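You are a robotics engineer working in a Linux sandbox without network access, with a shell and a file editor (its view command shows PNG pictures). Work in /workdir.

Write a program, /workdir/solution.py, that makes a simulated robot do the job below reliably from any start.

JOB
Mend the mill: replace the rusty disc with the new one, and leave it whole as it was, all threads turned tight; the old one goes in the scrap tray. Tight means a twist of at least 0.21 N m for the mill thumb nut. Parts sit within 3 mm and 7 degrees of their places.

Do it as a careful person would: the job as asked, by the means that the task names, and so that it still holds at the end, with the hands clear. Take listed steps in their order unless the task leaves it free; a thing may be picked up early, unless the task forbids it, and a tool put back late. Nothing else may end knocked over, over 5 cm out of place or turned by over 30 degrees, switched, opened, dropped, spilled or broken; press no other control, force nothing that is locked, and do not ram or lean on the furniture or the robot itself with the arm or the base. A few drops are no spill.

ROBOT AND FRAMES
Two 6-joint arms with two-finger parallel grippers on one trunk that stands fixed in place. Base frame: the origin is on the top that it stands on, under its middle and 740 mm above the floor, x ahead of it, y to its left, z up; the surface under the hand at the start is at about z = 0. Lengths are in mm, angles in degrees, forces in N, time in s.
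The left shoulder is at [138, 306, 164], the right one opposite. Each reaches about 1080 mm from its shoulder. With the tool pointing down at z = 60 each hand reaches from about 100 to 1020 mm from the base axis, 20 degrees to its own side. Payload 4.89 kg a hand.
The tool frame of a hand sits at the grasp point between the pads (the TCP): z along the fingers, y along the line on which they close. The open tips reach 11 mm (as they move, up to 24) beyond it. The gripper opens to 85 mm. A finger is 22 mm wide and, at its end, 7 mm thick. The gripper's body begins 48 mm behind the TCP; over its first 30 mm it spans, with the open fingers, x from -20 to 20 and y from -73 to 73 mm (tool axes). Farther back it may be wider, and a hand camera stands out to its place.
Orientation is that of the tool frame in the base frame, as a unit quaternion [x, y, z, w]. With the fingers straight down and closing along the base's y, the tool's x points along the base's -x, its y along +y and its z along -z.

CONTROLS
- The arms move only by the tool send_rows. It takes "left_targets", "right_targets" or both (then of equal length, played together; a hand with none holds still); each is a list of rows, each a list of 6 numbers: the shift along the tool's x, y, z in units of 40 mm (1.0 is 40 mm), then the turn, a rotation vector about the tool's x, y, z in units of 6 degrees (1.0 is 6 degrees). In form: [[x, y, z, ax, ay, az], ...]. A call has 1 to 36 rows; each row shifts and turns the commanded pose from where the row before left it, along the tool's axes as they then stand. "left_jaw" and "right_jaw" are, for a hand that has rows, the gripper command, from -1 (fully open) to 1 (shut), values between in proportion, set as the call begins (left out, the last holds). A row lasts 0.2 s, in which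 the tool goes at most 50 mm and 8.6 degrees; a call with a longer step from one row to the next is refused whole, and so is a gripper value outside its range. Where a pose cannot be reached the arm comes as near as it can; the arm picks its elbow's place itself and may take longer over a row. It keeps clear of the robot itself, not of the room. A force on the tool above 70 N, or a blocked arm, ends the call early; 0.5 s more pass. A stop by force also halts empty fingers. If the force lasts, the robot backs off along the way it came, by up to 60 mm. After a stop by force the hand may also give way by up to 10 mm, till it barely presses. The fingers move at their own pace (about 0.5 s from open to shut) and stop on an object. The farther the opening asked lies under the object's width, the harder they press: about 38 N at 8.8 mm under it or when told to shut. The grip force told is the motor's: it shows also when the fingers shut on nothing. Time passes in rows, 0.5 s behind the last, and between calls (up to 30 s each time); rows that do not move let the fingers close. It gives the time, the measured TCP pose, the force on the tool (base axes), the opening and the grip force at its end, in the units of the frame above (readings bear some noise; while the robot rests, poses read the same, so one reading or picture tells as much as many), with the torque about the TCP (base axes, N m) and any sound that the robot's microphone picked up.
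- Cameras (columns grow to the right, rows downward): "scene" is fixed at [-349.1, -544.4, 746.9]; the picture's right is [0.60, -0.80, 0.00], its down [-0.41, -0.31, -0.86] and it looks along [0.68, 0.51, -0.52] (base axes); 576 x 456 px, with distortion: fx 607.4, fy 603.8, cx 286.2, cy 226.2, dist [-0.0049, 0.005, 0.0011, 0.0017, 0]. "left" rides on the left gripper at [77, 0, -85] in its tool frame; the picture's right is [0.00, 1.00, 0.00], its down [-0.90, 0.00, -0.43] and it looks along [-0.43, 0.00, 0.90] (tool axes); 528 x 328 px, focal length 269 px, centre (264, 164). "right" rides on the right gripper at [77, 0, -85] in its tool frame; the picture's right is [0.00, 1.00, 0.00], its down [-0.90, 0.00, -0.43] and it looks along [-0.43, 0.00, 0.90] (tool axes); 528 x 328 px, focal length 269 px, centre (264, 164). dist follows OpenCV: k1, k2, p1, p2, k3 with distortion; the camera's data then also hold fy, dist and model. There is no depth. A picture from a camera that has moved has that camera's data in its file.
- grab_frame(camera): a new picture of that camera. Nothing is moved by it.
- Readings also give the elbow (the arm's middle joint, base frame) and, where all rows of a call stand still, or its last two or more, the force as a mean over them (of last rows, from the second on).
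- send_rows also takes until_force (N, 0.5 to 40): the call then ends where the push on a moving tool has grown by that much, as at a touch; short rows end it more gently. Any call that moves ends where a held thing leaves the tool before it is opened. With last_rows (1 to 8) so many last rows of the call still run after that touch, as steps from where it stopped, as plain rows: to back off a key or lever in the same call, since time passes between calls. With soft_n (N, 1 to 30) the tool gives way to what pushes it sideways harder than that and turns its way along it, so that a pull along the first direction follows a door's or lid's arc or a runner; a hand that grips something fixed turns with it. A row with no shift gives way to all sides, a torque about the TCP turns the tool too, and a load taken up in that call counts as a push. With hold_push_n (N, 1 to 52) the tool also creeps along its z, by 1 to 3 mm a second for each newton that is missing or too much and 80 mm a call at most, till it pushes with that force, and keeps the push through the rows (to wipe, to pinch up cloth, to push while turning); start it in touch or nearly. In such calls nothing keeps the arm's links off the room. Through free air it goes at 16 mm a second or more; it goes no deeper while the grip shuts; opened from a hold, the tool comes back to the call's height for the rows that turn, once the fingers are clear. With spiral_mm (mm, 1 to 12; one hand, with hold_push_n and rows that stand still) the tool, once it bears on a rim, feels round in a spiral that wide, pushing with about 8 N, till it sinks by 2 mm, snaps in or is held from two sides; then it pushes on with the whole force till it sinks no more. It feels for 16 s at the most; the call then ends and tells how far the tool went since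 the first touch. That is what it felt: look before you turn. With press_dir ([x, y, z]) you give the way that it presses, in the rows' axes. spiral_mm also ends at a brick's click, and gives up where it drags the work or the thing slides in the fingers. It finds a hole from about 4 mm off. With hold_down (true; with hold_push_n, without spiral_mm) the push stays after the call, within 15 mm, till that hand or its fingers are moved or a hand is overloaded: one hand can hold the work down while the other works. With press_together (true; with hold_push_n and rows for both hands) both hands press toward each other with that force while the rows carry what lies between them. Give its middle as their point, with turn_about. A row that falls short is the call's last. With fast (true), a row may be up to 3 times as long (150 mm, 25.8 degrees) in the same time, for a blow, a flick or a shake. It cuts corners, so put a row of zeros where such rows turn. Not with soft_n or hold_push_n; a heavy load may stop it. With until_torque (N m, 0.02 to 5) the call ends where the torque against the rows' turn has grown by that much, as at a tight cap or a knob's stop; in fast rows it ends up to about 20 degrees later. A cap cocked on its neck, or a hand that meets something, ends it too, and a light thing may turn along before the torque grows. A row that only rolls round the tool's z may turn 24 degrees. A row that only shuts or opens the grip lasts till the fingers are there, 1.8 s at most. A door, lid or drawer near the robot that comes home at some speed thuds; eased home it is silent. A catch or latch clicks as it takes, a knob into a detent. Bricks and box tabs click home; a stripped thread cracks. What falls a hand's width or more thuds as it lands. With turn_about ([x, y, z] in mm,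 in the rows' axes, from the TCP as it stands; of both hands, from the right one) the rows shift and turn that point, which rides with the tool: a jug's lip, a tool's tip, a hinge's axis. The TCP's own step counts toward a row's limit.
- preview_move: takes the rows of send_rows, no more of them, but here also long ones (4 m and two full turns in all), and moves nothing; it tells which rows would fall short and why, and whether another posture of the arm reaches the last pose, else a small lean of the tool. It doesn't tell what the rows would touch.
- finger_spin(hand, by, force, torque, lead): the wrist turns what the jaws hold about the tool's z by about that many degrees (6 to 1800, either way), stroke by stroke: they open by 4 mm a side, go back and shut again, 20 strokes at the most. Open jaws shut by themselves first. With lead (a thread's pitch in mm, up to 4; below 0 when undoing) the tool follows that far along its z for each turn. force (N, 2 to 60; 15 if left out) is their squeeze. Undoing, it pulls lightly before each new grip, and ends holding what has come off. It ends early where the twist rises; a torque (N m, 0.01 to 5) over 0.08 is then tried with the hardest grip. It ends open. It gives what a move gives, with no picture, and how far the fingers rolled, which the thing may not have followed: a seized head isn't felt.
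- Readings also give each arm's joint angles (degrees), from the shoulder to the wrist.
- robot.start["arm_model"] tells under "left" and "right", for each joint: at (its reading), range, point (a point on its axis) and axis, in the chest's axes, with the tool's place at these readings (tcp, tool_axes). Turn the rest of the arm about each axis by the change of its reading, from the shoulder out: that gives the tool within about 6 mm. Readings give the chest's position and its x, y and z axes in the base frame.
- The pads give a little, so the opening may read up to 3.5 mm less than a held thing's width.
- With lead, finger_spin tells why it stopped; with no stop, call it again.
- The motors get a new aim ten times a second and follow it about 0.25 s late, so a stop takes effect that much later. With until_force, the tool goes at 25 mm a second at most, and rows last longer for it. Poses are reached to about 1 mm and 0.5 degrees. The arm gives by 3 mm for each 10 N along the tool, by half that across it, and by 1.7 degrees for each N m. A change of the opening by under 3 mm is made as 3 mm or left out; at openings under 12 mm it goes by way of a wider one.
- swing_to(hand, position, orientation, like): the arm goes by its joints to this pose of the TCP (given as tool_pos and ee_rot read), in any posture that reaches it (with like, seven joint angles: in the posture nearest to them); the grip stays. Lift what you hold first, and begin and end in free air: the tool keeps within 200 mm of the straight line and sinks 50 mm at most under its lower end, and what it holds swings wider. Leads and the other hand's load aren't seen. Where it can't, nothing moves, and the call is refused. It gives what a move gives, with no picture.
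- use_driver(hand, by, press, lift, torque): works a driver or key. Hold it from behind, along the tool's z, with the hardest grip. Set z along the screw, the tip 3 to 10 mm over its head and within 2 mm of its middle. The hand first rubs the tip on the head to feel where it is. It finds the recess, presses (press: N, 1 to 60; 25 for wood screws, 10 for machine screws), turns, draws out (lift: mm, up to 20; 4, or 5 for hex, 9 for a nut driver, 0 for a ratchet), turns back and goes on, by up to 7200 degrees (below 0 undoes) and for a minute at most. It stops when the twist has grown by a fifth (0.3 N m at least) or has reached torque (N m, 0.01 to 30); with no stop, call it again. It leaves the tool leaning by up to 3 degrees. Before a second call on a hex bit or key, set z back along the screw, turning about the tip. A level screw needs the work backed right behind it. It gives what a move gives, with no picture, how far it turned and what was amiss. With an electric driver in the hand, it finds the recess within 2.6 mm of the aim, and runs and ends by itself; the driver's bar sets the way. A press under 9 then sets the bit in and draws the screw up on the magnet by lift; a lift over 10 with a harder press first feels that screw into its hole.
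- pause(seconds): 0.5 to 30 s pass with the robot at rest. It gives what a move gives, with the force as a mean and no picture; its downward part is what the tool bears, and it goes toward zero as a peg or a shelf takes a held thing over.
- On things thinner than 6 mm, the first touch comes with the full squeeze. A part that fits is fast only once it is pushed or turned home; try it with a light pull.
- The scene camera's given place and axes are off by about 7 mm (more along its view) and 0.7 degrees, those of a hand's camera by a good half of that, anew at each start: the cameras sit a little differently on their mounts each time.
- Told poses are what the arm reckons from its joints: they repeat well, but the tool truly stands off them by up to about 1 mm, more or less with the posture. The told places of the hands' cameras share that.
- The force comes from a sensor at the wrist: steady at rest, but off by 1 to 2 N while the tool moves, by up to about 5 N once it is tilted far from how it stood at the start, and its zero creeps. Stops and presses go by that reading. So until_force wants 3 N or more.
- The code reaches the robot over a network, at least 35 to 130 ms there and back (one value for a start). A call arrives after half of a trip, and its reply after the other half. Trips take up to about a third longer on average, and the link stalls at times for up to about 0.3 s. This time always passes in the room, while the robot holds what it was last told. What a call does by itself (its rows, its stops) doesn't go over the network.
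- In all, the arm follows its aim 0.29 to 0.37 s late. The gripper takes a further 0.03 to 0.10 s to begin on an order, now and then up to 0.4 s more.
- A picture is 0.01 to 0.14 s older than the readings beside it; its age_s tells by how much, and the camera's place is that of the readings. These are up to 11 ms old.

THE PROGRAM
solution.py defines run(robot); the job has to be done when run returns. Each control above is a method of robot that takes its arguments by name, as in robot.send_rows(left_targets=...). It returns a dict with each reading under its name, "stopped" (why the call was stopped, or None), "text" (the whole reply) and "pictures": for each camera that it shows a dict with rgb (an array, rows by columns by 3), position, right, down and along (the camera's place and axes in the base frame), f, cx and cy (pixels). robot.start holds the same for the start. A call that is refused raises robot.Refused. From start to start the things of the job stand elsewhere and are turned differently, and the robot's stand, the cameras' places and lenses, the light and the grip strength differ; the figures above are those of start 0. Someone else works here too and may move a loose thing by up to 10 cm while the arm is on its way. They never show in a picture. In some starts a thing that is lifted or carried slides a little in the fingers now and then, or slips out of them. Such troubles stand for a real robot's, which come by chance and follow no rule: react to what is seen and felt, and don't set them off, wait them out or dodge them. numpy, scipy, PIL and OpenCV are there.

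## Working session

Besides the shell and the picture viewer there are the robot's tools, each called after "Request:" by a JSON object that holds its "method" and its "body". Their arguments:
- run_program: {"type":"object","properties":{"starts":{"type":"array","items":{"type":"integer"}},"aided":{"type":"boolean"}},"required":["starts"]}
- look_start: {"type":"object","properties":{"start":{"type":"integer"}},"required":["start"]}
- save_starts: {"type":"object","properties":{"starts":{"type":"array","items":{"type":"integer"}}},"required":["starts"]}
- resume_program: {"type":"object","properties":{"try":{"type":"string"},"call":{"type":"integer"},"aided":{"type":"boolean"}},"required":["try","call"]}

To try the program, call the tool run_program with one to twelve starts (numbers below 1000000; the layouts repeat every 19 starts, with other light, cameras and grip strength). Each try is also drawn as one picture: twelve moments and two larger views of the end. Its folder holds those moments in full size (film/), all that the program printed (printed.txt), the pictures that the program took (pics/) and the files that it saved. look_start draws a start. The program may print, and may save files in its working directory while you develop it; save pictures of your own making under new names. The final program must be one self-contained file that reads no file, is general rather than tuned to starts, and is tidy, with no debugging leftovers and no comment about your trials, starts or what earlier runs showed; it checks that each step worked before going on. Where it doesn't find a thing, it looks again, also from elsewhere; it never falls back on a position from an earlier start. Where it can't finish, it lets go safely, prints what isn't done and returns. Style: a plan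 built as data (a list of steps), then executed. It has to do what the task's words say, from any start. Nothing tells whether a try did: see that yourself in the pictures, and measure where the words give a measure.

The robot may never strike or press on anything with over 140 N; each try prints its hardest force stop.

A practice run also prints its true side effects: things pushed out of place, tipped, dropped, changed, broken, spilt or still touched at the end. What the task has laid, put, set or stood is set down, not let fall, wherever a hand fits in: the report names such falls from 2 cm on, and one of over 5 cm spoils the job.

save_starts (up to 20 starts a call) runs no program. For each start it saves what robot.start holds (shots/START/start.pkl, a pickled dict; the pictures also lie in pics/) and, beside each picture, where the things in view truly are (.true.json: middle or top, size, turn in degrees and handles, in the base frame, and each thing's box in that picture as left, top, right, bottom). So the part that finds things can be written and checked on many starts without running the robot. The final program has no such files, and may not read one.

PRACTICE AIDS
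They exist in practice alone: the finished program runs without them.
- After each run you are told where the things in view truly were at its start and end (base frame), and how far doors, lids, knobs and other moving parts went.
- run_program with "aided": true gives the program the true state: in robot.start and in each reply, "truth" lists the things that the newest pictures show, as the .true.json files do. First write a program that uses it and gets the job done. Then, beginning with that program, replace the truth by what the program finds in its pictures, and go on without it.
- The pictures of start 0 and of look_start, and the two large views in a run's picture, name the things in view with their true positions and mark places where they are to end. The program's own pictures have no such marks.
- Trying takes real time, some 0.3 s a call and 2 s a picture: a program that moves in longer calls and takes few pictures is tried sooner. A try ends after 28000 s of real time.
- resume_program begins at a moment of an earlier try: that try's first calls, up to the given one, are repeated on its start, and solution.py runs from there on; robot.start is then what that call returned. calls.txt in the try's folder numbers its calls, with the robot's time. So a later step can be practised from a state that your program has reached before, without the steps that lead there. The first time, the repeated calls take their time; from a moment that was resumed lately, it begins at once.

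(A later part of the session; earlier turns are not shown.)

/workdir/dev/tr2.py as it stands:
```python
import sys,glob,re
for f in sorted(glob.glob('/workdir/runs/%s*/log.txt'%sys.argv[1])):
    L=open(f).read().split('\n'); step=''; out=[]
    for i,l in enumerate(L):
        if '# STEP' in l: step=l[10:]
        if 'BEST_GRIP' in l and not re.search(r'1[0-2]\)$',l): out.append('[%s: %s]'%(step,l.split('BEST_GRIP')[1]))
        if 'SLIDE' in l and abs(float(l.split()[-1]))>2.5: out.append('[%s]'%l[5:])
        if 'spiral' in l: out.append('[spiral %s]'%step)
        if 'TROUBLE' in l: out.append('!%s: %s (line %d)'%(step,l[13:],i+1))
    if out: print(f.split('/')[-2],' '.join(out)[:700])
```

Request:
{"method": "run_program", "body": {"starts": [100,101,102,103,104,105,106,107,108,109,110,111], "aided": true}}

```text
start 100: the program ran to its end; ended at 752 s after 441 calls; force stops 0; side effects: none; picture: runs/030_start100/film.png
truly, at the start (base frame, mm): new disc middle [365.0, -89.0, 8.0], turned -68.0 degrees; feed auger middle [370.0, 140.0, 115.0], turned -90.0 degrees; corn hopper middle [370.0, 140.0, 89.0], turned -90.0 degrees; mill crank middle [370.0, 100.0, 170.0], turned -90.0 degrees; mill thumb nut middle [370.0, 140.0, 171.0], turned -90.0 degrees; scrap top [430.0, 440.0, 4.0], turned -90.0 degrees; corn mill leaflet middle [630.0, -87.0, 133.0], turned -77.0 degrees; scrap tray middle [430.0, 440.0, 13.0], turned -90.0 degrees
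truly, at the end (base frame, mm): new disc middle [371.0, 140.0, 54.0], turned -90.0 degrees; mill runner middle [370.0, 140.0, 74.0], turned -90.0 degrees; feed auger middle [370.0, 141.0, 115.0], turned -91.0 degrees; corn hopper middle [371.0, 139.0, 89.0], turned -89.0 degrees; mill crank middle [370.0, 101.0, 170.0], turned -90.0 degrees; mill thumb nut middle [370.0, 140.0, 171.0], turned 158.0 degrees; rusty disc middle [431.0, 440.0, 12.0], turned -90.0 degrees; scrap top [430.0, 440.0, 4.0], turned -90.0 degrees
Could not take off the runner: the part slipped out of the fingers.
The mill is mended.

start 101: the program ran to its end; ended at 750 s after 435 calls; force stops 1, the hardest at 71 N; side effects: none; picture: runs/030_start101/film.png
truly, at the start (base frame, mm): new disc middle [243.0, -198.0, 8.0], turned 133.0 degrees; mill runner middle [370.0, -110.0, 74.0], turned -90.0 degrees; feed auger middle [370.0, -110.0, 115.0], turned -90.0 degrees; corn hopper middle [370.0, -110.0, 89.0], turned -90.0 degrees; mill crank middle [370.0, -150.0, 170.0], turned -90.0 degrees; mill thumb nut middle [370.0, -110.0, 171.0], turned -90.0 degrees; scrap top [430.0, 190.0, 4.0], turned -90.0 degrees; corn mill leaflet middle [656.0, -369.0, 133.0], turned -83.0 degrees; scrap tray middle [430.0, 190.0, 13.0], turned -90.0 degrees
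truly, at the end (base frame, mm): new disc middle [370.0, -109.0, 54.0], turned 90.0 degrees; mill runner middle [370.0, -110.0, 74.0], turned -90.0 degrees; feed auger middle [370.0, -110.0, 115.0], turned -90.0 degrees; corn hopper middle [370.0, -111.0, 89.0], turned -90.0 degrees; mill crank middle [370.0, -149.0, 170.0], turned -91.0 degrees; mill thumb nut middle [370.0, -110.0, 171.0], turned 159.0 degrees; rusty disc middle [431.0, 190.0, 12.0], turned -45.0 degrees; scrap top [430.0, 190.0, 4.0], turned -90.0 degrees; scrap tray middle [430.0, 190.0, 13.0], turned -90.0 degrees
Could not screw the thumb nut tight: the thumb nut does not draw tight.
Could not screw the thumb nut tight: the left arm was stopped on its way.
The mill is mended.

start 102: the program ran to its end; ended at 695 s after 414 calls; force stops 0; side effects: none; picture: runs/030_start102/film.png
truly, at the start (base frame, mm): new disc middle [261.0, -34.0, 8.0], turned -80.0 degrees; mill runner middle [420.0, 40.0, 74.0], turned -90.0 degrees; feed auger middle [420.0, 40.0, 115.0], turned -90.0 degrees; corn hopper middle [420.0, 40.0, 89.0], turned -90.0 degrees; mill crank middle [420.0, 0.0, 170.0], turned -90.0 degrees; mill thumb nut middle [420.0, 40.0, 171.0], turned -90.0 degrees; scrap top [480.0, 340.0, 4.0], turned -90.0 degrees; corn mill leaflet middle [680.0, -231.0, 133.0], turned -105.0 degrees; scrap tray middle [480.0, 340.0, 13.0], turned -90.0 degrees
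truly, at the end (base frame, mm): new disc middle [420.0, 41.0, 54.0], turned -90.0 degrees; mill runner middle [420.0, 40.0, 74.0], turned -91.0 degrees; feed auger middle [420.0, 40.0, 115.0], turned -91.0 degrees; corn hopper middle [420.0, 40.0, 89.0], turned -90.0 degrees; mill crank middle [420.0, 1.0, 170.0], turned -91.0 degrees; mill thumb nut middle [420.0, 40.0, 171.0], turned 159.0 degrees; rusty disc middle [481.0, 339.0, 12.0], turned -90.0 degrees; scrap top [480.0, 340.0, 4.0], turned -90.0 degrees
The mill is mended.

start 103: the program ran to its end; ended at 666 s after 414 calls; force stops 0; side effects: none; picture: runs/030_start103/film.png
truly, at the start (base frame, mm): new disc middle [197.0, -206.0, 8.0], turned 87.0 degrees; mill runner middle [370.0, -110.0, 74.0], turned -90.0 degrees; feed auger middle [370.0, -110.0, 115.0], turned -90.0 degrees; corn hopper middle [370.0, -110.0, 89.0], turned -90.0 degrees; mill crank middle [370.0, -150.0, 170.0], turned -90.0 degrees; mill thumb nut middle [370.0, -110.0, 171.0], turned -90.0 degrees; scrap top [430.0, 190.0, 4.0], turned -90.0 degrees; corn mill leaflet middle [577.0, -401.0, 133.0], turned -88.0 degrees; scrap tray middle [430.0, 190.0, 13.0], turned -90.0 degrees
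truly, at the end (base frame, mm): new disc middle [370.0, -109.0, 54.0], turned 89.0 degrees; mill runner middle [370.0, -110.0, 74.0], turned -90.0 degrees; feed auger middle [370.0, -110.0, 115.0], turned -90.0 degrees; corn hopper middle [370.0, -110.0, 89.0], turned -90.0 degrees; mill crank middle [370.0, -149.0, 170.0], turned -90.0 degrees; mill thumb nut middle [370.0, -110.0, 171.0], turned 151.0 degrees; rusty disc middle [429.0, 191.0, 12.0], turned -37.0 degrees; scrap top [430.0, 190.0, 4.0], turned -90.0 degrees; scrap tray middle [430.0, 190.0, 13.0], turned -90.0 degrees
The mill is mended.

start 104: the program ran to its end; ended at 660 s after 406 calls; force stops 0; side effects: none; picture: runs/030_start104/film.png
truly, at the start (base frame, mm): new disc middle [190.0, -150.0, 8.0], turned -103.0 degrees; mill runner middle [420.0, 40.0, 74.0], turned -90.0 degrees; feed auger middle [420.0, 40.0, 115.0], turned -90.0 degrees; corn hopper middle [420.0, 40.0, 89.0], turned -90.0 degrees; mill crank middle [420.0, 0.0, 170.0], turned -90.0 degrees; mill thumb nut middle [420.0, 40.0, 171.0], turned -90.0 degrees; scrap top [480.0, 340.0, 4.0], turned -90.0 degrees; corn mill leaflet middle [603.0, -275.0, 133.0], turned -85.0 degrees; scrap tray middle [480.0, 340.0, 13.0], turned -90.0 degrees
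truly, at the end (base frame, mm): new disc middle [420.0, 39.0, 54.0], turned -89.0 degrees; mill runner middle [420.0, 40.0, 74.0], turned -90.0 degrees; feed auger middle [420.0, 40.0, 115.0], turned -90.0 degrees; corn hopper middle [420.0, 39.0, 89.0], turned -91.0 degrees; mill crank middle [420.0, 1.0, 170.0], turned -90.0 degrees; mill thumb nut middle [420.0, 40.0, 171.0], turned 161.0 degrees; rusty disc middle [483.0, 340.0, 12.0], turned -90.0 degrees; scrap top [480.0, 340.0, 4.0], turned -90.0 degrees
The mill is mended.

start 105: the program ran to its end; ended at 700 s after 419 calls; force stops 0; side effects: none; picture: runs/030_start105/film.png
truly, at the start (base frame, mm): new disc middle [287.0, 13.0, 8.0], turned 142.0 degrees; mill runner middle [420.0, 90.0, 74.0], turned -90.0 degrees; feed auger middle [420.0, 90.0, 115.0], turned -90.0 degrees; corn hopper middle [420.0, 90.0, 89.0], turned -90.0 degrees; mill crank middle [420.0, 50.0, 170.0], turned -90.0 degrees; mill thumb nut middle [420.0, 90.0, 171.0], turned -90.0 degrees; scrap top [480.0, 390.0, 4.0], turned -90.0 degrees; scrap tray middle [480.0, 390.0, 13.0], turned -90.0 degrees; corn mill leaflet middle [702.0, -56.0, 133.0], turned -91.0 degrees
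truly, at the end (base frame, mm): new disc middle [420.0, 91.0, 54.0], turned 90.0 degrees; mill runner middle [420.0, 90.0, 74.0], turned -90.0 degrees; feed auger middle [420.0, 90.0, 115.0], turned -90.0 degrees; corn hopper middle [420.0, 90.0, 89.0], turned -90.0 degrees; mill crank middle [420.0, 51.0, 170.0], turned -91.0 degrees; mill thumb nut middle [420.0, 90.0, 171.0], turned 156.0 degrees; rusty disc middle [481.0, 390.0, 12.0], turned -90.0 degrees; scrap top [480.0, 390.0, 4.0], turned -90.0 degrees
The mill is mended.

start 106: the program ran to its end; ended at 762 s after 476 calls; force stops 0; side effects: none; picture: runs/030_start106/film.png
truly, at the start (base frame, mm): new disc middle [200.0, 37.0, 8.0], turned 35.0 degrees; mill runner middle [420.0, 40.0, 74.0], turned -90.0 degrees; feed auger middle [420.0, 40.0, 115.0], turned -90.0 degrees; corn hopper middle [420.0, 40.0, 89.0], turned -90.0 degrees; mill crank middle [420.0, 0.0, 170.0], turned -90.0 degrees; mill thumb nut middle [420.0, 40.0, 171.0], turned -90.0 degrees; scrap top [480.0, 340.0, 4.0], turned -90.0 degrees; corn mill leaflet middle [594.0, -211.0, 133.0], turned -91.0 degrees; scrap tray middle [480.0, 340.0, 13.0], turned -90.0 degrees
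truly, at the end (base frame, mm): new disc middle [420.0, 40.0, 54.0], turned 91.0 degrees; mill runner middle [420.0, 40.0, 74.0], turned -90.0 degrees; feed auger middle [420.0, 40.0, 115.0], turned -94.0 degrees; corn hopper middle [420.0, 40.0, 89.0], turned -89.0 degrees; mill crank middle [420.0, 1.0, 170.0], turned -91.0 degrees; mill thumb nut middle [420.0, 40.0, 171.0], turned 160.0 degrees; rusty disc middle [481.0, 342.0, 12.0], turned -90.0 degrees; scrap top [480.0, 340.0, 4.0], turned -90.0 degrees
Could not put on the new disc: the part slipped out of the fingers.
Could not put on the thumb nut: the thumb nut has slid in the fingers.
The mill is mended.

start 107: the program ran to its end; ended at 730 s after 444 calls; force stops 0; side effects: none; picture: runs/030_start107/film.png
truly, at the start (base frame, mm): new disc middle [196.0, -306.0, 8.0], turned -128.0 degrees; mill runner middle [420.0, -60.0, 74.0], turned -90.0 degrees; feed auger middle [420.0, -60.0, 115.0], turned -90.0 degrees; corn hopper middle [420.0, -60.0, 89.0], turned -90.0 degrees; mill crank middle [420.0, -100.0, 170.0], turned -90.0 degrees; mill thumb nut middle [420.0, -60.0, 171.0], turned -90.0 degrees; scrap top [480.0, 240.0, 4.0], turned -90.0 degrees; scrap tray middle [480.0, 240.0, 13.0], turned -90.0 degrees; corn mill leaflet middle [596.0, -395.0, 133.0], turned -104.0 degrees
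truly, at the end (base frame, mm): new disc middle [420.0, -60.0, 54.0], turned -91.0 degrees; mill runner middle [420.0, -61.0, 74.0], turned -90.0 degrees; feed auger middle [420.0, -60.0, 115.0], turned -90.0 degrees; corn hopper middle [421.0, -60.0, 89.0], turned -90.0 degrees; mill crank middle [420.0, -99.0, 170.0], turned -90.0 degrees; mill thumb nut middle [420.0, -60.0, 171.0], turned 158.0 degrees; rusty disc middle [481.0, 240.0, 12.0], turned -90.0 degrees; scrap top [480.0, 240.0, 4.0], turned -90.0 degrees; scrap tray middle [480.0, 240.0, 13.0], turned -90.0 degrees
Could not put on the new disc: the fingers did not get the new disc.
The mill is mended.

start 108: the program ran to its end; ended at 2424 s after 1467 calls; force stops 1, the hardest at 70 N; side effects: none; picture: runs/030_start108/film.png
truly, at the start (base frame, mm): new disc middle [143.0, 217.0, 8.0], turned -33.0 degrees; mill runner middle [270.0, 140.0, 74.0], turned -90.0 degrees; feed auger middle [270.0, 140.0, 115.0], turned -90.0 degrees; corn hopper middle [270.0, 140.0, 89.0], turned -90.0 degrees; mill crank middle [270.0, 100.0, 170.0], turned -90.0 degrees; mill thumb nut middle [270.0, 140.0, 171.0], turned -90.0 degrees; scrap top [330.0, 440.0, 4.0], turned -90.0 degrees; corn mill leaflet middle [510.0, -121.0, 133.0], turned -84.0 degrees; scrap tray middle [330.0, 440.0, 13.0], turned -90.0 degrees
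truly, at the end (base frame, mm): mill runner middle [270.0, 140.0, 81.0], turned -111.0 degrees; feed auger middle [270.0, 140.0, 122.0], turned -105.0 degrees; corn hopper middle [270.0, 140.0, 89.0], turned -89.0 degrees; mill crank middle [388.0, 252.0, 26.0], turned -93.0 degrees; mill thumb nut middle [480.0, 473.0, 9.0], turned -180.0 degrees; rusty disc middle [332.0, 440.0, 12.0], turned -90.0 degrees; scrap top [330.0, 440.0, 4.0], turned -90.0 degrees; scrap tray middle [330.0, 440.0, 13.0], turned -90.0 degrees
Could not put on the new disc: the fingers met something on the way to the new disc.
Could not put on the runner: the runner does not go home.
Could not put on the runner: the runner does not go home.
Could not put on the crank: the crank does not go home.
Could not put on the crank: the crank does not go home.
Could not put on the crank: the crank does not go home.
Could not put on the crank: the crank does not go home.
Could not put on the crank: the crank does not go home.
Could not put on the crank: the crank does not go home.
Could not put on the crank: the crank has slid in the fingers.
Could not put on the crank: the crank does not go home.
Could not put on the crank: the crank does not go home.
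Could not put on the crank: the crank does not go home.
Not done: put on the crank; put on the thumb nut; screw the thumb nut tight; check the mill and draw the hand clear.

start 109: the program ran to its end; ended at 700 s after 416 calls; force stops 0; side effects: none; picture: runs/030_start109/film.png
truly, at the start (base frame, mm): new disc middle [139.0, -78.0, 8.0], turned -32.0 degrees; feed auger middle [320.0, 140.0, 115.0], turned -90.0 degrees; corn hopper middle [320.0, 140.0, 89.0], turned -90.0 degrees; mill crank middle [320.0, 100.0, 170.0], turned -90.0 degrees; mill thumb nut middle [320.0, 140.0, 171.0], turned -90.0 degrees; scrap top [380.0, 440.0, 4.0], turned -90.0 degrees; corn mill leaflet middle [468.0, -224.0, 133.0], turned -103.0 degrees
truly, at the end (base frame, mm): new disc middle [320.0, 141.0, 54.0], turned 90.0 degrees; mill runner middle [320.0, 140.0, 74.0], turned -90.0 degrees; feed auger middle [320.0, 140.0, 115.0], turned -90.0 degrees; corn hopper middle [320.0, 141.0, 89.0], turned -90.0 degrees; mill crank middle [320.0, 101.0, 170.0], turned -90.0 degrees; mill thumb nut middle [320.0, 140.0, 171.0], turned 162.0 degrees; rusty disc middle [381.0, 441.0, 12.0], turned -90.0 degrees; scrap top [380.0, 440.0, 4.0], turned -90.0 degrees
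The mill is mended.

start 110: the program ran to its end; ended at 712 s after 436 calls; force stops 0; side effects: none; picture: runs/030_start110/film.png
truly, at the start (base frame, mm): new disc middle [230.0, -221.0, 8.0], turned -101.0 degrees; mill runner middle [220.0, -60.0, 74.0], turned -90.0 degrees; feed auger middle [220.0, -60.0, 115.0], turned -90.0 degrees; corn hopper middle [220.0, -60.0, 89.0], turned -90.0 degrees; mill crank middle [220.0, -100.0, 170.0], turned -90.0 degrees; mill thumb nut middle [220.0, -60.0, 171.0], turned -90.0 degrees; scrap top [280.0, 240.0, 4.0], turned -90.0 degrees; corn mill leaflet middle [406.0, -337.0, 133.0], turned -88.0 degrees
truly, at the end (base frame, mm): new disc middle [220.0, -60.0, 54.0], turned -90.0 degrees; mill runner middle [220.0, -60.0, 74.0], turned -90.0 degrees; feed auger middle [220.0, -60.0, 115.0], turned -90.0 degrees; corn hopper middle [221.0, -60.0, 89.0], turned -89.0 degrees; mill crank middle [219.0, -99.0, 170.0], turned -91.0 degrees; mill thumb nut middle [220.0, -60.0, 171.0], turned 162.0 degrees; rusty disc middle [279.0, 242.0, 12.0], turned -180.0 degrees; scrap top [280.0, 240.0, 4.0], turned -90.0 degrees; scrap tray middle [280.0, 240.0, 13.0], turned -90.0 degrees
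The mill is mended.

start 111: the program ran to its end; ended at 676 s after 420 calls; force stops 0; side effects: none; picture: runs/030_start111/film.png
truly, at the start (base frame, mm): new disc middle [222.0, -44.0, 8.0], turned -95.0 degrees; mill runner middle [320.0, 140.0, 74.0], turned -90.0 degrees; feed auger middle [320.0, 140.0, 115.0], turned -90.0 degrees; corn hopper middle [320.0, 140.0, 89.0], turned -90.0 degrees; mill crank middle [320.0, 100.0, 170.0], turned -90.0 degrees; mill thumb nut middle [320.0, 140.0, 171.0], turned -90.0 degrees; scrap top [380.0, 440.0, 4.0], turned -90.0 degrees; corn mill leaflet middle [548.0, -142.0, 133.0], turned -74.0 degrees
truly, at the end (base frame, mm): new disc middle [320.0, 141.0, 54.0], turned 90.0 degrees; mill runner middle [320.0, 140.0, 74.0], turned -90.0 degrees; feed auger middle [320.0, 140.0, 115.0], turned -93.0 degrees; corn hopper middle [320.0, 140.0, 89.0], turned -90.0 degrees; mill crank middle [320.0, 101.0, 170.0], turned -91.0 degrees; mill thumb nut middle [320.0, 140.0, 171.0], turned 163.0 degrees; rusty disc middle [380.0, 442.0, 12.0], turned -90.0 degrees; scrap top [380.0, 440.0, 4.0], turned -90.0 degrees
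The mill is mended.
```

```bash
cd /workdir && python3 dev/tr2.py 030
```

```text
030_start100 !take off the runner: the part slipped out of the fingers (line 163)
030_start101 [SLIDE hopper -2.8] [SLIDE crank -2.8] !screw the thumb nut tight: the thumb nut does not draw tight (line 375) !screw the thumb nut tight: the left arm was stopped on its way (line 383)
030_start102 [spiral put on the new disc] [spiral put on the auger] [SLIDE crank -2.6]
030_start103 [SLIDE hopper -3.8] [SLIDE crank -3.8]
030_start104 [spiral put on the new disc]
030_start105 [spiral put on the runner] [SLIDE hopper -3.1]
030_start106 !put on the new disc: the part slipped out of the fingers (line 209) [SLIDE hopper -2.9] [spiral put on the crank] [SLIDE thumb nut -7.6] !put on the thumb nut: the thumb nut has slid in the fingers (line 352)
030_start107 [put on the new disc:  (-90, 33, '', 232, 9)] !put on the new disc: the fingers did not get the new disc (line 204)
030_start108 !put on the new disc: the fingers met something on the way to the new disc (line 237) [spiral put on the new disc] [spiral put on the new disc] [spiral put on the new disc] [spiral put on the new disc] [spiral put on the new disc] [spiral put on the new disc] [spiral put on the new disc] [spiral put on the new disc] [spiral put on the new disc] [spiral put on the new disc] [spiral put on the new disc] [spiral put on the new disc] [spiral put on the runner] [spiral put on the runner] [spiral put on the runner] [spiral put on the runner] [spiral put on the runner] [spiral put on the runner] [spiral put on the runner] [spiral put on the runner] [spiral put on the runner] [spiral put on the runn
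030_start109 [SLIDE crank -3.0]
030_start110 [put on the new disc:  (90, 0, '', 440, 0)] [spiral put on the auger]
030_start111 [spiral put on the runner] [SLIDE hopper -2.6] [SLIDE crank -3.0] [SLIDE thumb nut -2.9] [spiral put on the thumb nut]
```

```bash
cd /workdir/runs && sed -n 222,300p 030_start108/log.txt | cut -c1-250
```

```text
248 t399 jaws<shut_on<take_from_bench [146.0, 214.6, 24.6] yaw -32.7 tilt 19.9 F [0.5, 0.6, -0.9] T 0.08 w 55.9  {'stops so far': '1, the hardest at 70 N'}
   # FREE_SPOT (array([ -60., -180.]), 180)
251 t403 move_along<travel<set_down [209.9, -43.5, 64.4] yaw -89.8 tilt 20.0 F [0.1, 0.7, -3.7] T 0.03 w 55.9  {'stops so far': '1, the hardest at 70 N'}
252 t407 feel<set_down<fetch [209.8, -43.1, 24.2] yaw -89.6 tilt 19.9 F [0.3, 0.7, -3.4] T 0.05 w 55.9 stopped in row 16 : FORCE; the commanded pose now lies on the row's line, as far along as the tool got {'stops so far': '1, the hardest at 70 N'}
253 t408 move_along<move<let_go [209.8, -43.1, 24.4] yaw -89.6 tilt 19.9 F [0.3, 0.5, -3.8] T 0.05 w 55.9  {'stops so far': '1, the hardest at 70 N'}
254 t409 jaws<let_go<set_down [209.7, -43.2, 25.4] yaw -89.6 tilt 19.9 F [0.2, 0.5, -0.9] T 0.02 w 72.4  {'stops so far': '1, the hardest at 70 N'}
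255 t410 move_along<move<let_go [209.8, -43.3, 61.4] yaw -89.6 tilt 19.9 F [0.4, 0.5, -0.8] T 0.03 w 72.4  {'stops so far': '1, the hardest at 70 N'}
257 t417 move_along<travel<sight [210.3, -41.0, 240.1] yaw 90.2 tilt 0.3 F [-0.1, -0.2, -0.3] T 0.0 w 72.4  {'stops so far': '1, the hardest at 70 N'}
258 t418 look<sight<take_from_bench [210.3, -41.0, 240.2] yaw 90.2 tilt 0.3 F [-0.3, 0.2, -0.3] T -0.01 w 72.4  {'stops so far': '1, the hardest at 70 N'}
259 PIC p020 ['sight', 'take_from_bench'] 
   # LOCATE new disc q 0.52 at [209.8 -39.3] 0 reach 150 known 0.8 -0.2 err [-0.2  0.7  0. ] 0.1 tilt 0
   # BEST_GRIP (90, 33, '', 90, 12)
261 t421 move_along<travel<shut_on [210.3, -45.5, 51.3] yaw 90.2 tilt 33.0 F [0.0, 0.3, -0.5] T 0.04 w 72.4  {'stops so far': '1, the hardest at 70 N'}
262 t422 jaws<shut_on<take_from_bench [210.7, -45.2, 51.6] yaw 90.2 tilt 33.0 F [0.3, 0.6, -0.6] T 0.06 w 72.4  {'stops so far': '1, the hardest at 70 N'}
263 t424 feel<shut_on<take_from_bench [210.6, -45.0, 31.5] yaw 90.3 tilt 33.0 F [0.6, 0.0, -0.6] T 0.06 w 72.4 stopped in row 7 : FORCE; the commanded pose now lies on the row's line, as far along as the tool got {'stops so far': '1, the hardest at 7
   # TROUBLE the fingers met something on the way to the new disc
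264 t426 jaws<withdraw<recover [210.5, -45.0, 31.5] yaw 90.3 tilt 33.0 F [0.3, 0.6, -1.1] T 0.05 w 85.2  {'stops so far': '1, the hardest at 70 N'}
265 t428 move_along<move<withdraw [210.1, -44.6, 240.2] yaw 90.2 tilt 32.9 F [0.4, 1.0, -0.1] T 0.03 w 85.2  {'stops so far': '1, the hardest at 70 N'}
267 t430 move_along<travel<sight [210.5, -39.3, 239.6] yaw 90.4 tilt 0.3 F [-0.1, -0.3, -0.5] T 0.01 w 85.2  {'stops so far': '1, the hardest at 70 N'}
268 t430 look<sight<take_from_bench [210.4, -39.4, 239.8] yaw 90.4 tilt 0.3 F [-0.2, -0.1, -0.6] T 0.01 w 85.2  {'stops so far': '1, the hardest at 70 N'}
269 PIC p021 ['sight', 'take_from_bench'] 
   # LOCATE new disc q 0.49 at [146.2 -29.2] -0 reach 150 known 64.5 -0.9 err [ 0.2 -1.2  0. ] 0.5 tilt 0
271 t432 move_along<travel<sight [146.6, -29.5, 239.9] yaw 90.3 tilt 0.5 F [0.0, 0.1, -0.7] T 0.0 w 85.2  {'stops so far': '1, the hardest at 70 N'}
272 t433 look<sight<sight [146.8, -29.5, 239.9] yaw 90.3 tilt 0.2 F [0.1, -0.1, -0.6] T 0.0 w 85.2  {'stops so far': '1, the hardest at 70 N'}
273 PIC p022 ['sight', 'sight'] 
   # LOCATE new disc q 0.51 at [146.1 -27.9] -1 reach 150 known 64.8 -1.2 err [0.1 0.1 0. ] 0.1 tilt 0
   # BEST_GRIP (90, 33, '', 90, 12)
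275 t436 move_along<travel<shut_on [146.4, -31.9, 50.6] yaw 90.3 tilt 33.1 F [0.5, 1.0, -0.6] T 0.08 w 85.2  {'stops so far': '1, the hardest at 70 N'}
276 t438 jaws<shut_on<take_from_bench [146.3, -31.9, 50.8] yaw 90.4 tilt 33.0 F [0.5, 1.1, -0.8] T 0.07 w 72.4  {'stops so far': '1, the hardest at 70 N'}
277 t440 feel<shut_on<take_from_bench [145.5, -33.0, 24.6] yaw 90.4 tilt 33.0 F [0.7, 0.8, -0.9] T 0.09 w 72.4  {'stops so far': '1, the hardest at 70 N'}
278 t441 move_along<move<settle [145.6, -33.0, 24.7] yaw 90.4 tilt 33.0 F [0.5, 0.6, -0.6] T 0.07 w 72.4  {'stops so far': '1, the hardest at 70 N'}
279 t442 move_along<move<settle [146.7, -32.6, 24.9] yaw 90.4 tilt 33.0 F [-0.1, 0.2, -0.9] T 0.03 w 72.4  {'stops so far': '1, the hardest at 70 N'}
280 t442 move_along<move<settle [145.4, -32.9, 23.6] yaw 90.4 tilt 33.0 F [-0.2, 0.7, -1.3] T 0.02 w 72.4  {'stops so far': '1, the hardest at 70 N'}
281 t444 jaws<shut_on<take_from_bench [145.5, -33.1, 23.6] yaw 90.4 tilt 33.0 F [0.1, 1.0, 0.0] T 0.03 w 55.9  {'stops so far': '1, the hardest at 70 N'}
282 t447 move_along<travel<thread_on [270.1, 135.7, 242.2] yaw 90.3 tilt 32.9 F [0.4, 1.2, -3.5] T 0.06 w 55.9  {'stops so far': '1, the hardest at 70 N'}
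283 t448 look<has_slid<thread_on [270.2, 135.3, 242.2] yaw 90.3 tilt 32.9 F [0.3, 1.0, -3.3] T 0.06 w 55.9  {'stops so far': '1, the hardest at 70 N'}
284 PIC p023 ['has_slid', 'thread_on'] HELD new disc off [-0.2  0.2  1.3] turn -1.3 tilt 0
   # SLIDE new disc -0.9
285 t449 move_along<move<settle [270.4, 135.2, 227.1] yaw 90.3 tilt 32.9 F [0.5, 1.0, -4.0] T 0.07 w 55.9  {'stops so far': '1, the hardest at 70 N'}
286 t452 feel<thread_on<put_on [270.2, 135.1, 168.1] yaw 90.4 tilt 32.9 F [-0.1, 0.8, -3.6] T 0.06 w 55.6 stopped in row 14 : FORCE; the commanded pose now lies on the row's line, as far along as the tool got {'stops so far': '1, the hardest at 70 N'
287 t457 feel<thread_on<put_on [269.8, 134.7, 77.3] yaw 90.4 tilt 33.0 F [-1.6, 4.3, -1.7] T 0.09 w 55.6 stopped in row 21 : FORCE; the commanded pose now lies on the row's line, as far along as the tool got {'stops so far': '1, the hardest at 70 N'}
288 t458 look<has_slid<thread_on [269.8, 134.7, 77.3] yaw 90.4 tilt 33.0 F [-1.4, 4.2, -2.0] T 0.09 w 55.6  {'stops so far': '1, the hardest at 70 N'}
289 PIC p024 ['has_slid', 'thread_on'] HELD new disc off [ 0.3 -0.2  0.2] turn -6.4 tilt 0
   # SLIDE new disc -0.9
290 t463 spiral<thread_on<put_on [269.2, 136.1, 77.1] yaw 90.4 tilt 32.4 F [1.3, -0.5, -3.9] T 0.07 w 55.6 stopped in row 3 : it sank and bears again, or is held from two sides {'stops so far': '1, the hardest at 70 N'}
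291 t464 feel<thread_on<put_on [269.3, 136.1, 77.2] yaw 90.3 tilt 32.6 F [0.7, -0.5, -3.3] T 0.02 w 55.6 stopped in row 3 : FORCE; the commanded pose now lies on the row's line, as far along as the tool got {'stops so far': '1, the hardest at 70 N'}
292 t465 look<has_slid<thread_on [269.4, 136.0, 77.4] yaw 90.3 tilt 32.9 F [0.8, -0.6, -4.0] T 0.05 w 55.6  {'stops so far': '1, the hardest at 70 N'}
293 PIC p025 ['has_slid', 'thread_on'] HELD new disc off [ 0.  -0.6  0.1] turn -7.3 tilt 0
   # SLIDE new disc -0.6
294 t470 spiral<thread_on<put_on [270.0, 134.8, 76.8] yaw 90.2 tilt 33.3 F [0.0, 0.9, -3.9] T 0.04 w 55.3 stopped in row 3 : it sank and bears again, or is held from two sides {'stops so far': '1, the hardest at 70 N'}
295 t471 feel<thread_on<put_on [270.0, 135.2, 76.7] yaw 90.2 tilt 33.3 F [0.2, 1.0, -3.8] T 0.06 w 55.3 stopped in row 3 : FORCE; the commanded pose now lies on the row's line, as far along as the tool got {'stops so far': '1, the hardest at 70 N'}
296 t472 look<has_slid<thread_on [270.0, 135.1, 76.9] yaw 90.2 tilt 33.3 F [0.1, 0.7, -4.3] T 0.04 w 55.3  {'stops so far': '1, the hardest at 70 N'}
297 PIC p026 ['has_slid', 'thread_on'] HELD new disc off [-0.1 -0.   0.6] turn -8.2 tilt 0
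   # SLIDE new disc -0.4
298 t478 spiral<thread_on<put_on [269.1, 136.1, 76.4] yaw 91.3 tilt 33.1 F [0.6, 0.5, -3.6] T 0.07 w 54.7 stopped in row 3 : it sank and bears again, or is held from two sides {'stops so far': '1, the hardest at 70 N'}
299 t479 feel<thread_on<put_on [269.3, 136.3, 76.3] yaw 91.2 tilt 33.2 F [0.7, 0.3, -4.1] T 0.04 w 54.7 stopped in row 3 : FORCE; the commanded pose now lies on the row's line, as far along as the tool got {'stops so far': '1, the hardest at 70 N'}
300 t480 look<has_slid<thread_on [269.3, 136.4, 76.5] yaw 90.6 tilt 33.0 F [0.9, 0.0, -4.3] T 0.04 w 54.7  {'stops so far': '1, the hardest at 70 N'}
301 PIC p027 ['has_slid', 'thread_on'] HELD new disc off [-0.4 -0.7  2. ] turn -11.6 tilt 0
   # SLIDE new disc 0.2
302 t485 spiral<thread_on<put_on [269.9, 136.0, 75.8] yaw 91.2 tilt 33.5 F [0.2, 0.9, -3.7] T 0.04 w 54.1 stopped in row 3 : it sank and bears again, or is held from two sides {'stops so far': '1, the hardest at 70 N'}
303 t486 feel<thread_on<put_on [269.8, 136.3, 75.8] yaw 90.8 tilt 33.4 F [0.4, 0.6, -4.0] T 0.07 w 54.1 stopped in row 3 : FORCE; the commanded pose now lies on the row's line, as far along as the tool got {'stops so far': '1, the hardest at 70 N'}
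304 t487 look<has_slid<thread_on [269.9, 136.0, 76.0] yaw 90.3 tilt 33.5 F [-0.9, 3.3, -3.6] T 0.06 w 54.1  {'stops so far': '1, the hardest at 70 N'}
305 PIC p028 ['has_slid', 'thread_on'] HELD new disc off [-1.  -0.1  1.5] turn -14.3 tilt 0
   # SLIDE new disc 1.1
306 t492 spiral<thread_on<put_on [269.4, 137.1, 75.6] yaw 90.4 tilt 32.9 F [1.1, -0.2, -4.6] T 0.05 w 54.1 stopped in row 3 : it sank and bears again, or is held from two sides {'stops so far': '1, the hardest at 70 N'}
307 t493 feel<thread_on<put_on [269.5, 137.1, 75.7] yaw 90.3 tilt 32.8 F [0.5, 0.1, -3.5] T 0.03 w 54.1 stopped in row 3 : FORCE; the commanded pose now lies on the row's line, as far along as the tool got {'stops so far': '1, the hardest at 70 N'}
308 t494 look<has_slid<thread_on [269.5, 137.2, 75.8] yaw 90.3 tilt 32.8 F [0.3, 0.5, -3.7] T 0.02 w 54.1  {'stops so far': '1, the hardest at 70 N'}
309 PIC p029 ['has_slid', 'thread_on'] HELD new disc off [-1.2 -0.5  1.7] turn -14.3 tilt 0
   # SLIDE new disc 1.0
310 t499 spiral<thread_on<put_on [270.0, 136.5, 75.3] yaw 90.0 tilt 33.2 F [0.5, 0.4, -3.9] T 0.05 w 54.1 stopped in row 3 : it sank and bears again, or is held from two sides {'stops so far': '1, the hardest at 70 N'}
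311 t500 feel<thread_on<put_on [270.0, 136.7, 75.3] yaw 90.0 tilt 33.4 F [-0.3, 0.3, -3.7] T 0.0 w 54.1 stopped in row 2 : FORCE; the commanded pose now lies on the row's line, as far along as the tool got {'stops so far': '1, the hardest at 70 N'}
312 t501 look<has_slid<thread_on [270.1, 136.6, 75.5] yaw 89.9 tilt 33.2 F [-0.1, 0.2, -4.3] T 0.01 w 54.1  {'stops so far': '1, the hardest at 70 N'}
313 PIC p030 ['has_slid', 'thread_on'] HELD new disc off [-1.6  0.1  2. ] turn -14.9 tilt 0
   # SLIDE new disc 1.4
314 t506 spiral<thread_on<put_on [269.1, 136.5, 75.2] yaw 89.9 tilt 33.2 F [1.0, 0.8, -4.0] T 0.05 w 54.1 stopped in row 3 : it sank and bears again, or is held from two sides {'stops so far': '1, the hardest at 70 N'}
315 t507 feel<thread_on<put_on [269.1, 136.7, 75.2] yaw 89.9 tilt 33.2 F [0.6, 1.1, -3.1] T 0.06 w 54.1 stopped in row 2 : FORCE; the commanded pose now lies on the row's line, as far along as the tool got {'stops so far': '1, the hardest at 70 N'}
316 t508 look<has_slid<thread_on [269.1, 136.7, 75.4] yaw 89.9 tilt 33.2 F [0.5, 1.0, -3.8] T 0.06 w 54.1  {'stops so far': '1, the hardest at 70 N'}
317 PIC p031 ['has_slid', 'thread_on'] HELD new disc off [-1.7  0.1  2.1] turn -14.9 tilt 0
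   # SLIDE new disc 0.6
```

```bash
cd /workdir/runs && sed -n 325,410p 030_start101/log.txt | cut -c1-190
```

```text
359 t597 jaws<regrip_nut<tighten [369.9, -110.3, 194.0] yaw 157.9 tilt 0.1 F [0.2, -0.3, 0.0] T 0.01 w 42.2  
360 t600 roll<regrip_nut<tighten [369.8, -110.3, 193.7] yaw 67.8 tilt 0.1 F [0.0, 0.0, 0.1] T 0.01 w 42.2  
361 t601 move_along<move<settle [369.8, -110.3, 193.7] yaw 67.7 tilt 0.1 F [-0.4, 0.3, 0.2] T 0.01 w 42.2  
362 t602 jaws<regrip_nut<tighten [369.6, -110.2, 193.8] yaw 67.7 tilt 0.1 F [-0.3, -0.1, 0.0] T 0.03 w 28.9  
363 t605 roll<turn_nut<tighten [370.0, -110.2, 192.9] yaw 157.9 tilt 0.1 F [0.2, -0.3, -0.2] T 0.05 w 28.9  
364 t607 jaws<regrip_nut<tighten [369.9, -110.2, 192.9] yaw 157.9 tilt 0.1 F [0.2, 0.0, 0.0] T 0.02 w 41.4  
365 t610 roll<regrip_nut<tighten [369.8, -110.2, 192.8] yaw 67.7 tilt 0.3 F [0.0, 0.1, 0.1] T 0.0 w 41.4  
366 t612 move_along<move<settle [369.8, -110.3, 193.4] yaw 67.7 tilt 0.3 F [0.1, 0.2, -0.5] T 0.0 w 41.4  
367 t613 jaws<regrip_nut<tighten [369.8, -110.3, 193.6] yaw 67.7 tilt 0.3 F [-0.4, 0.3, 0.0] T 0.0 w 28.9  
368 t618 roll<turn_nut<tighten [369.8, -110.2, 192.7] yaw 157.7 tilt 0.1 F [1.1, 0.0, 4.2] T 0.02 w 28.9  
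369 t619 jaws<regrip_nut<tighten [369.6, -110.1, 191.9] yaw 157.7 tilt 0.5 F [-0.4, -0.5, 0.3] T 0.0 w 42.2  
370 t622 roll<regrip_nut<tighten [369.6, -110.1, 192.0] yaw 68.0 tilt 0.3 F [0.2, -0.3, -0.5] T 0.0 w 42.2  
371 t623 move_along<move<settle [369.6, -110.1, 192.1] yaw 67.8 tilt 0.3 F [0.1, -0.3, -0.4] T 0.0 w 42.2  
372 t625 jaws<regrip_nut<tighten [369.7, -110.2, 192.1] yaw 68.0 tilt 0.3 F [0.0, -0.7, -0.5] T 0.02 w 28.9  
373 t628 roll<turn_nut<tighten [369.9, -110.2, 191.0] yaw 157.7 tilt 0.1 F [-0.5, -0.6, -1.1] T 0.04 w 28.9  
374 t629 jaws<regrip_nut<tighten [369.9, -110.2, 191.0] yaw 157.7 tilt 0.1 F [0.1, -0.3, -1.3] T 0.0 w 41.4  
375 t633 roll<regrip_nut<tighten [369.8, -110.3, 190.6] yaw 68.0 tilt 0.4 F [0.1, -0.3, -0.4] T 0.01 w 41.4  
376 t634 move_along<move<settle [369.8, -110.2, 190.6] yaw 67.8 tilt 0.4 F [-0.1, -0.3, -0.4] T 0.01 w 41.4  
377 t635 jaws<regrip_nut<tighten [369.8, -110.2, 191.4] yaw 67.8 tilt 0.3 F [0.3, -0.4, 0.1] T 0.0 w 28.9  
378 t638 roll<turn_nut<tighten [369.7, -110.1, 190.4] yaw 157.9 tilt 0.1 F [0.3, 0.5, 1.7] T 0.04 w 28.9  
379 t640 jaws<regrip_nut<tighten [369.6, -110.1, 189.9] yaw 157.7 tilt 0.1 F [0.4, 0.0, -0.5] T 0.0 w 42.2  
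380 t643 roll<regrip_nut<tighten [369.8, -110.1, 189.6] yaw 68.0 tilt 0.2 F [-0.2, 0.3, -0.6] T 0.0 w 42.2  
381 t644 move_along<move<settle [369.6, -110.1, 190.4] yaw 67.8 tilt 0.2 F [-0.4, 0.1, -0.8] T 0.01 w 42.2  
382 t646 jaws<regrip_nut<tighten [369.6, -110.1, 190.5] yaw 67.8 tilt 0.2 F [-0.2, -0.2, -0.3] T 0.04 w 28.9  
383 t649 roll<turn_nut<tighten [369.8, -110.2, 190.0] yaw 157.7 tilt 0.2 F [-0.5, 0.7, 2.8] T 0.04 w 28.9  
384 t650 jaws<regrip_nut<tighten [369.5, -110.2, 189.0] yaw 157.6 tilt 0.4 F [-0.1, 0.0, -1.0] T 0.01 w 42.2  
385 t654 roll<regrip_nut<tighten [369.6, -110.2, 188.8] yaw 67.8 tilt 0.1 F [0.3, -0.3, -0.4] T 0.01 w 42.2  
386 t654 move_along<move<settle [369.5, -110.3, 188.7] yaw 67.8 tilt 0.1 F [-0.2, -0.2, -0.4] T 0.01 w 42.2  
387 t656 jaws<regrip_nut<tighten [369.4, -110.3, 188.9] yaw 67.8 tilt 0.1 F [-0.7, 0.0, 0.4] T 0.03 w 28.9  
388 t664 roll<turn_nut<tighten [370.1, -110.2, 188.1] yaw 157.6 tilt 0.1 F [0.6, -0.5, -1.1] T 0.01 w 28.9  
389 t666 jaws<regrip_nut<tighten [370.0, -110.1, 189.2] yaw 157.6 tilt 0.1 F [-0.1, -0.5, -0.2] T 0.0 w 41.4  
390 t669 roll<regrip_nut<tighten [369.9, -110.1, 189.4] yaw 67.8 tilt 0.2 F [-0.1, 0.3, -0.5] T 0.0 w 41.4  
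391 t670 move_along<move<settle [369.5, -110.2, 190.2] yaw 67.8 tilt 0.2 F [-0.2, 0.5, -0.3] T -0.01 w 41.4  
392 t672 jaws<regrip_nut<tighten [369.4, -110.2, 190.3] yaw 67.8 tilt 0.2 F [-0.4, 0.7, -0.2] T -0.01 w 28.9  
393 t684 roll<turn_nut<tighten [369.8, -110.0, 189.4] yaw 158.2 tilt 0.3 F [-0.1, 0.0, -0.5] T -0.1 w 28.9 stopped in row 30 : the torque grew by the amount asked 
394 t685 roll<turn_nut<tighten [369.8, -110.1, 189.4] yaw 154.6 tilt 0.3 F [-1.7, 1.4, 1.2] T 0.1 w 28.9  
395 t686 roll<turn_nut<tighten [369.8, -110.1, 189.4] yaw 150.8 tilt 0.3 F [1.5, 0.2, -0.5] T 0.15 w 28.9  
396 t687 roll<turn_nut<tighten [369.8, -110.1, 189.4] yaw 146.9 tilt 0.2 F [0.5, 0.9, 0.6] T 0.21 w 28.9  
397 t688 roll<turn_nut<tighten [369.8, -110.1, 189.4] yaw 142.7 tilt 0.2 F [1.5, -0.2, -0.5] T 0.22 w 28.9  
398 t690 roll<turn_nut<tighten [369.7, -110.1, 189.4] yaw 139.0 tilt 0.3 F [0.3, -2.3, -0.3] T 0.12 w 28.9  
399 t691 roll<turn_nut<tighten [369.6, -110.2, 189.3] yaw 137.7 tilt 0.3 F [4.6, 3.9, -0.3] T 0.24 w 28.9  
400 t692 roll<turn_nut<tighten [369.5, -110.3, 189.2] yaw 137.4 tilt 0.6 F [8.0, 12.7, 1.3] T 0.22 w 28.9  
401 t693 roll<turn_nut<tighten [369.3, -110.5, 189.0] yaw 136.9 tilt 1.5 F [13.7, 14.8, -0.6] T 0.24 w 29.2  
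402 t695 roll<turn_nut<tighten [369.2, -110.9, 188.8] yaw 136.7 tilt 1.9 F [19.1, 21.5, -0.8] T 0.31 w 29.2  
403 t696 roll<turn_nut<tighten [369.0, -111.0, 188.6] yaw 136.2 tilt 2.9 F [24.1, 24.7, -1.0] T 0.2 w 29.6  
404 t697 roll<turn_nut<tighten [368.8, -111.2, 188.3] yaw 135.9 tilt 3.7 F [32.7, 29.2, -1.3] T 0.15 w 29.6  
405 t698 roll<turn_nut<tighten [368.6, -111.0, 188.2] yaw 135.5 tilt 4.5 F [34.5, 34.7, -0.8] T 0.22 w 29.6  
406 t700 roll<turn_nut<tighten [368.4, -111.1, 188.1] yaw 135.1 tilt 5.0 F [40.3, 42.7, -0.3] T 0.26 w 29.6  
407 t701 roll<turn_nut<tighten [368.3, -111.3, 187.8] yaw 135.0 tilt 5.7 F [47.1, 42.9, -0.3] T 0.25 w 29.6  
408 t702 roll<turn_nut<tighten [368.4, -111.1, 187.8] yaw 134.6 tilt 6.2 F [2.2, 0.6, 0.1] T 0.05 w 30.0 stopped in row 2 : the force on the tool passed its limit at 71 N (the readings are f
   # TROUBLE the thumb nut does not draw tight
409 t704 jaws<withdraw<recover [367.7, -111.7, 187.8] yaw 134.6 tilt 6.0 F [-0.4, -0.6, 0.0] T 0.01 w 43.7  {'stops so far': '1, the hardest at 71 N'}
410 t705 move_along<move<withdraw [366.3, -113.4, 196.1] yaw 135.0 tilt 4.6 F [0.1, 0.2, -0.6] T 0.0 w 43.7  {'left hand out of reach, approached as far as the arm can': 'row 1 (row 1: joint
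411 t706 jaws<withdraw<recover [366.4, -113.3, 196.1] yaw 135.5 tilt 4.5 F [-0.1, -0.3, -0.7] T -0.01 w 57.7  {'stops so far': '1, the hardest at 71 N'}
412 t707 move_along<move<withdraw [365.3, -114.6, 207.2] yaw 136.1 tilt 2.6 F [0.1, 0.5, -0.2] T -0.02 w 57.7  {'left hand out of reach, approached as far as the arm can': 'row 1 (row 1: joi
413 t708 jaws<withdraw<recover [365.3, -114.6, 207.3] yaw 136.1 tilt 2.5 F [0.0, 0.2, -0.4] T -0.03 w 71.8  {'stops so far': '1, the hardest at 71 N'}
414 t710 move_along<move<withdraw [364.0, -115.4, 240.1] yaw 136.6 tilt 0.3 F [0.4, 0.2, -0.6] T 0.0 w 71.8  {'stops so far': '1, the hardest at 71 N'}
415 t711 move_along<travel<grip_nut [364.1, -115.4, 240.0] yaw 136.6 tilt 0.2 F [0.1, 0.1, -0.6] T 0.0 w 71.8  {'left hand out of reach, approached as far as the arm can': 'row 1 (row 1: joi
   # TROUBLE the left arm was stopped on its way
416 t712 jaws<withdraw<recover [364.1, -115.4, 239.9] yaw 136.6 tilt 0.2 F [0.3, 0.4, -0.4] T 0.0 w 85.1  {'stops so far': '1, the hardest at 71 N'}
417 t713 move_along<move<withdraw [364.1, -115.4, 239.9] yaw 136.6 tilt 0.2 F [0.3, 0.3, -0.5] T 0.0 w 85.1  {'stops so far': '1, the hardest at 71 N'}
418 t715 move_along<travel<grip_nut [368.7, -110.4, 223.1] yaw 137.1 tilt 0.4 F [0.0, -0.1, 0.4] T 0.01 w 85.1  {'stops so far': '1, the hardest at 71 N'}
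419 t724 move_along<move<grip_nut [369.0, -110.3, 223.4] yaw 26.0 tilt 0.1 F [-0.1, 0.1, -0.9] T 0.01 w 85.1  {'stops so far': '1, the hardest at 71 N'}
420 t727 move_along<move<grip_nut [369.0, -110.4, 223.1] yaw 102.1 tilt 0.1 F [0.4, 0.0, -0.1] T 0.0 w 85.1  {'stops so far': '1, the hardest at 71 N'}
421 t728 move_along<travel<shut_on [368.8, -110.1, 213.4] yaw 102.2 tilt 0.2 F [0.3, -0.5, -0.8] T 0.01 w 85.1  {'stops so far': '1, the hardest at 71 N'}
422 t730 jaws<shut_on<grip_nut [368.7, -110.1, 213.2] yaw 101.7 tilt 0.1 F [0.2, -0.3, -0.5] T 0.01 w 55.1  {'stops so far': '1, the hardest at 71 N'}
423 t732 feel<shut_on<grip_nut [369.1, -110.0, 187.8] yaw 101.7 tilt 0.1 F [0.2, 0.0, -0.6] T 0.03 w 55.1  {'stops so far': '1, the hardest at 71 N'}
424 t733 move_along<move<settle [369.0, -110.0, 188.0] yaw 101.7 tilt 0.1 F [0.2, 0.3, -0.5] T 0.03 w 55.1  {'stops so far': '1, the hardest at 71 N'}
425 t734 move_along<move<settle [369.9, -110.6, 188.0] yaw 101.7 tilt 0.1 F [0.4, -0.1, 0.1] T 0.02 w 55.1  {'stops so far': '1, the hardest at 71 N'}
426 t735 jaws<shut_on<grip_nut [369.7, -110.7, 188.2] yaw 101.6 tilt 0.3 F [1.0, 0.9, 0.1] T 0.08 w 30.3  {'stops so far': '1, the hardest at 71 N'}
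427 t736 roll<turn_nut<tighten [369.7, -110.8, 188.2] yaw 99.4 tilt 0.3 F [-0.9, -0.5, -0.7] T -0.19 w 29.2 stopped in row 2 : the torque grew by the amount asked {'stops so far': '1, the ha
428 t738 roll<turn_nut<tighten [369.7, -110.8, 188.1] yaw 96.5 tilt 0.3 F [1.0, 1.2, 0.1] T 0.21 w 29.2  {'stops so far': '1, the hardest at 71 N'}
429 t739 roll<turn_nut<tighten [369.6, -110.7, 188.1] yaw 92.4 tilt 0.2 F [1.8, -0.4, -0.2] T 0.35 w 28.9  {'stops so far': '1, the hardest at 71 N'}
430 t740 jaws<withdraw<tighten [369.6, -110.8, 188.0] yaw 91.9 tilt 0.2 F [-0.2, 0.0, -0.7] T -0.01 w 42.9  {'stops so far': '1, the hardest at 71 N'}
431 t741 move_along<move<withdraw [369.6, -110.7, 239.9] yaw 91.9 tilt 0.2 F [0.4, 0.1, -1.0] T -0.01 w 42.9  {'stops so far': '1, the hardest at 71 N'}
   # STEP check the mill and draw the hand clear
432 t745 move_along<travel<check_mill [369.5, -110.8, 310.1] yaw 0.5 tilt 0.1 F [-0.3, -0.5, -0.2] T -0.01 w 42.9  {'stops so far': '1, the hardest at 71 N'}
433 t746 look<check_mill<succeeds [369.4, -110.8, 310.1] yaw 0.3 tilt 0.2 F [0.4, 0.1, -0.8] T -0.01 w 42.9  {'stops so far': '1, the hardest at 71 N'}
434 PIC p033 ['check_mill', 'succeeds'] 
   # LOCATE mill q 0.55 at [ 369.8 -110.7] -0 reach 20  err [ -0.2   0.3 -39. ] -0.4 tilt 0
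435 t750 move_along<travel<check_mill [327.2, 249.8, 429.8] yaw 0.4 tilt 15.1 F [-0.1, 0.2, -0.8] T 0.0 w 42.9  {'stops so far': '1, the hardest at 71 N'}
```

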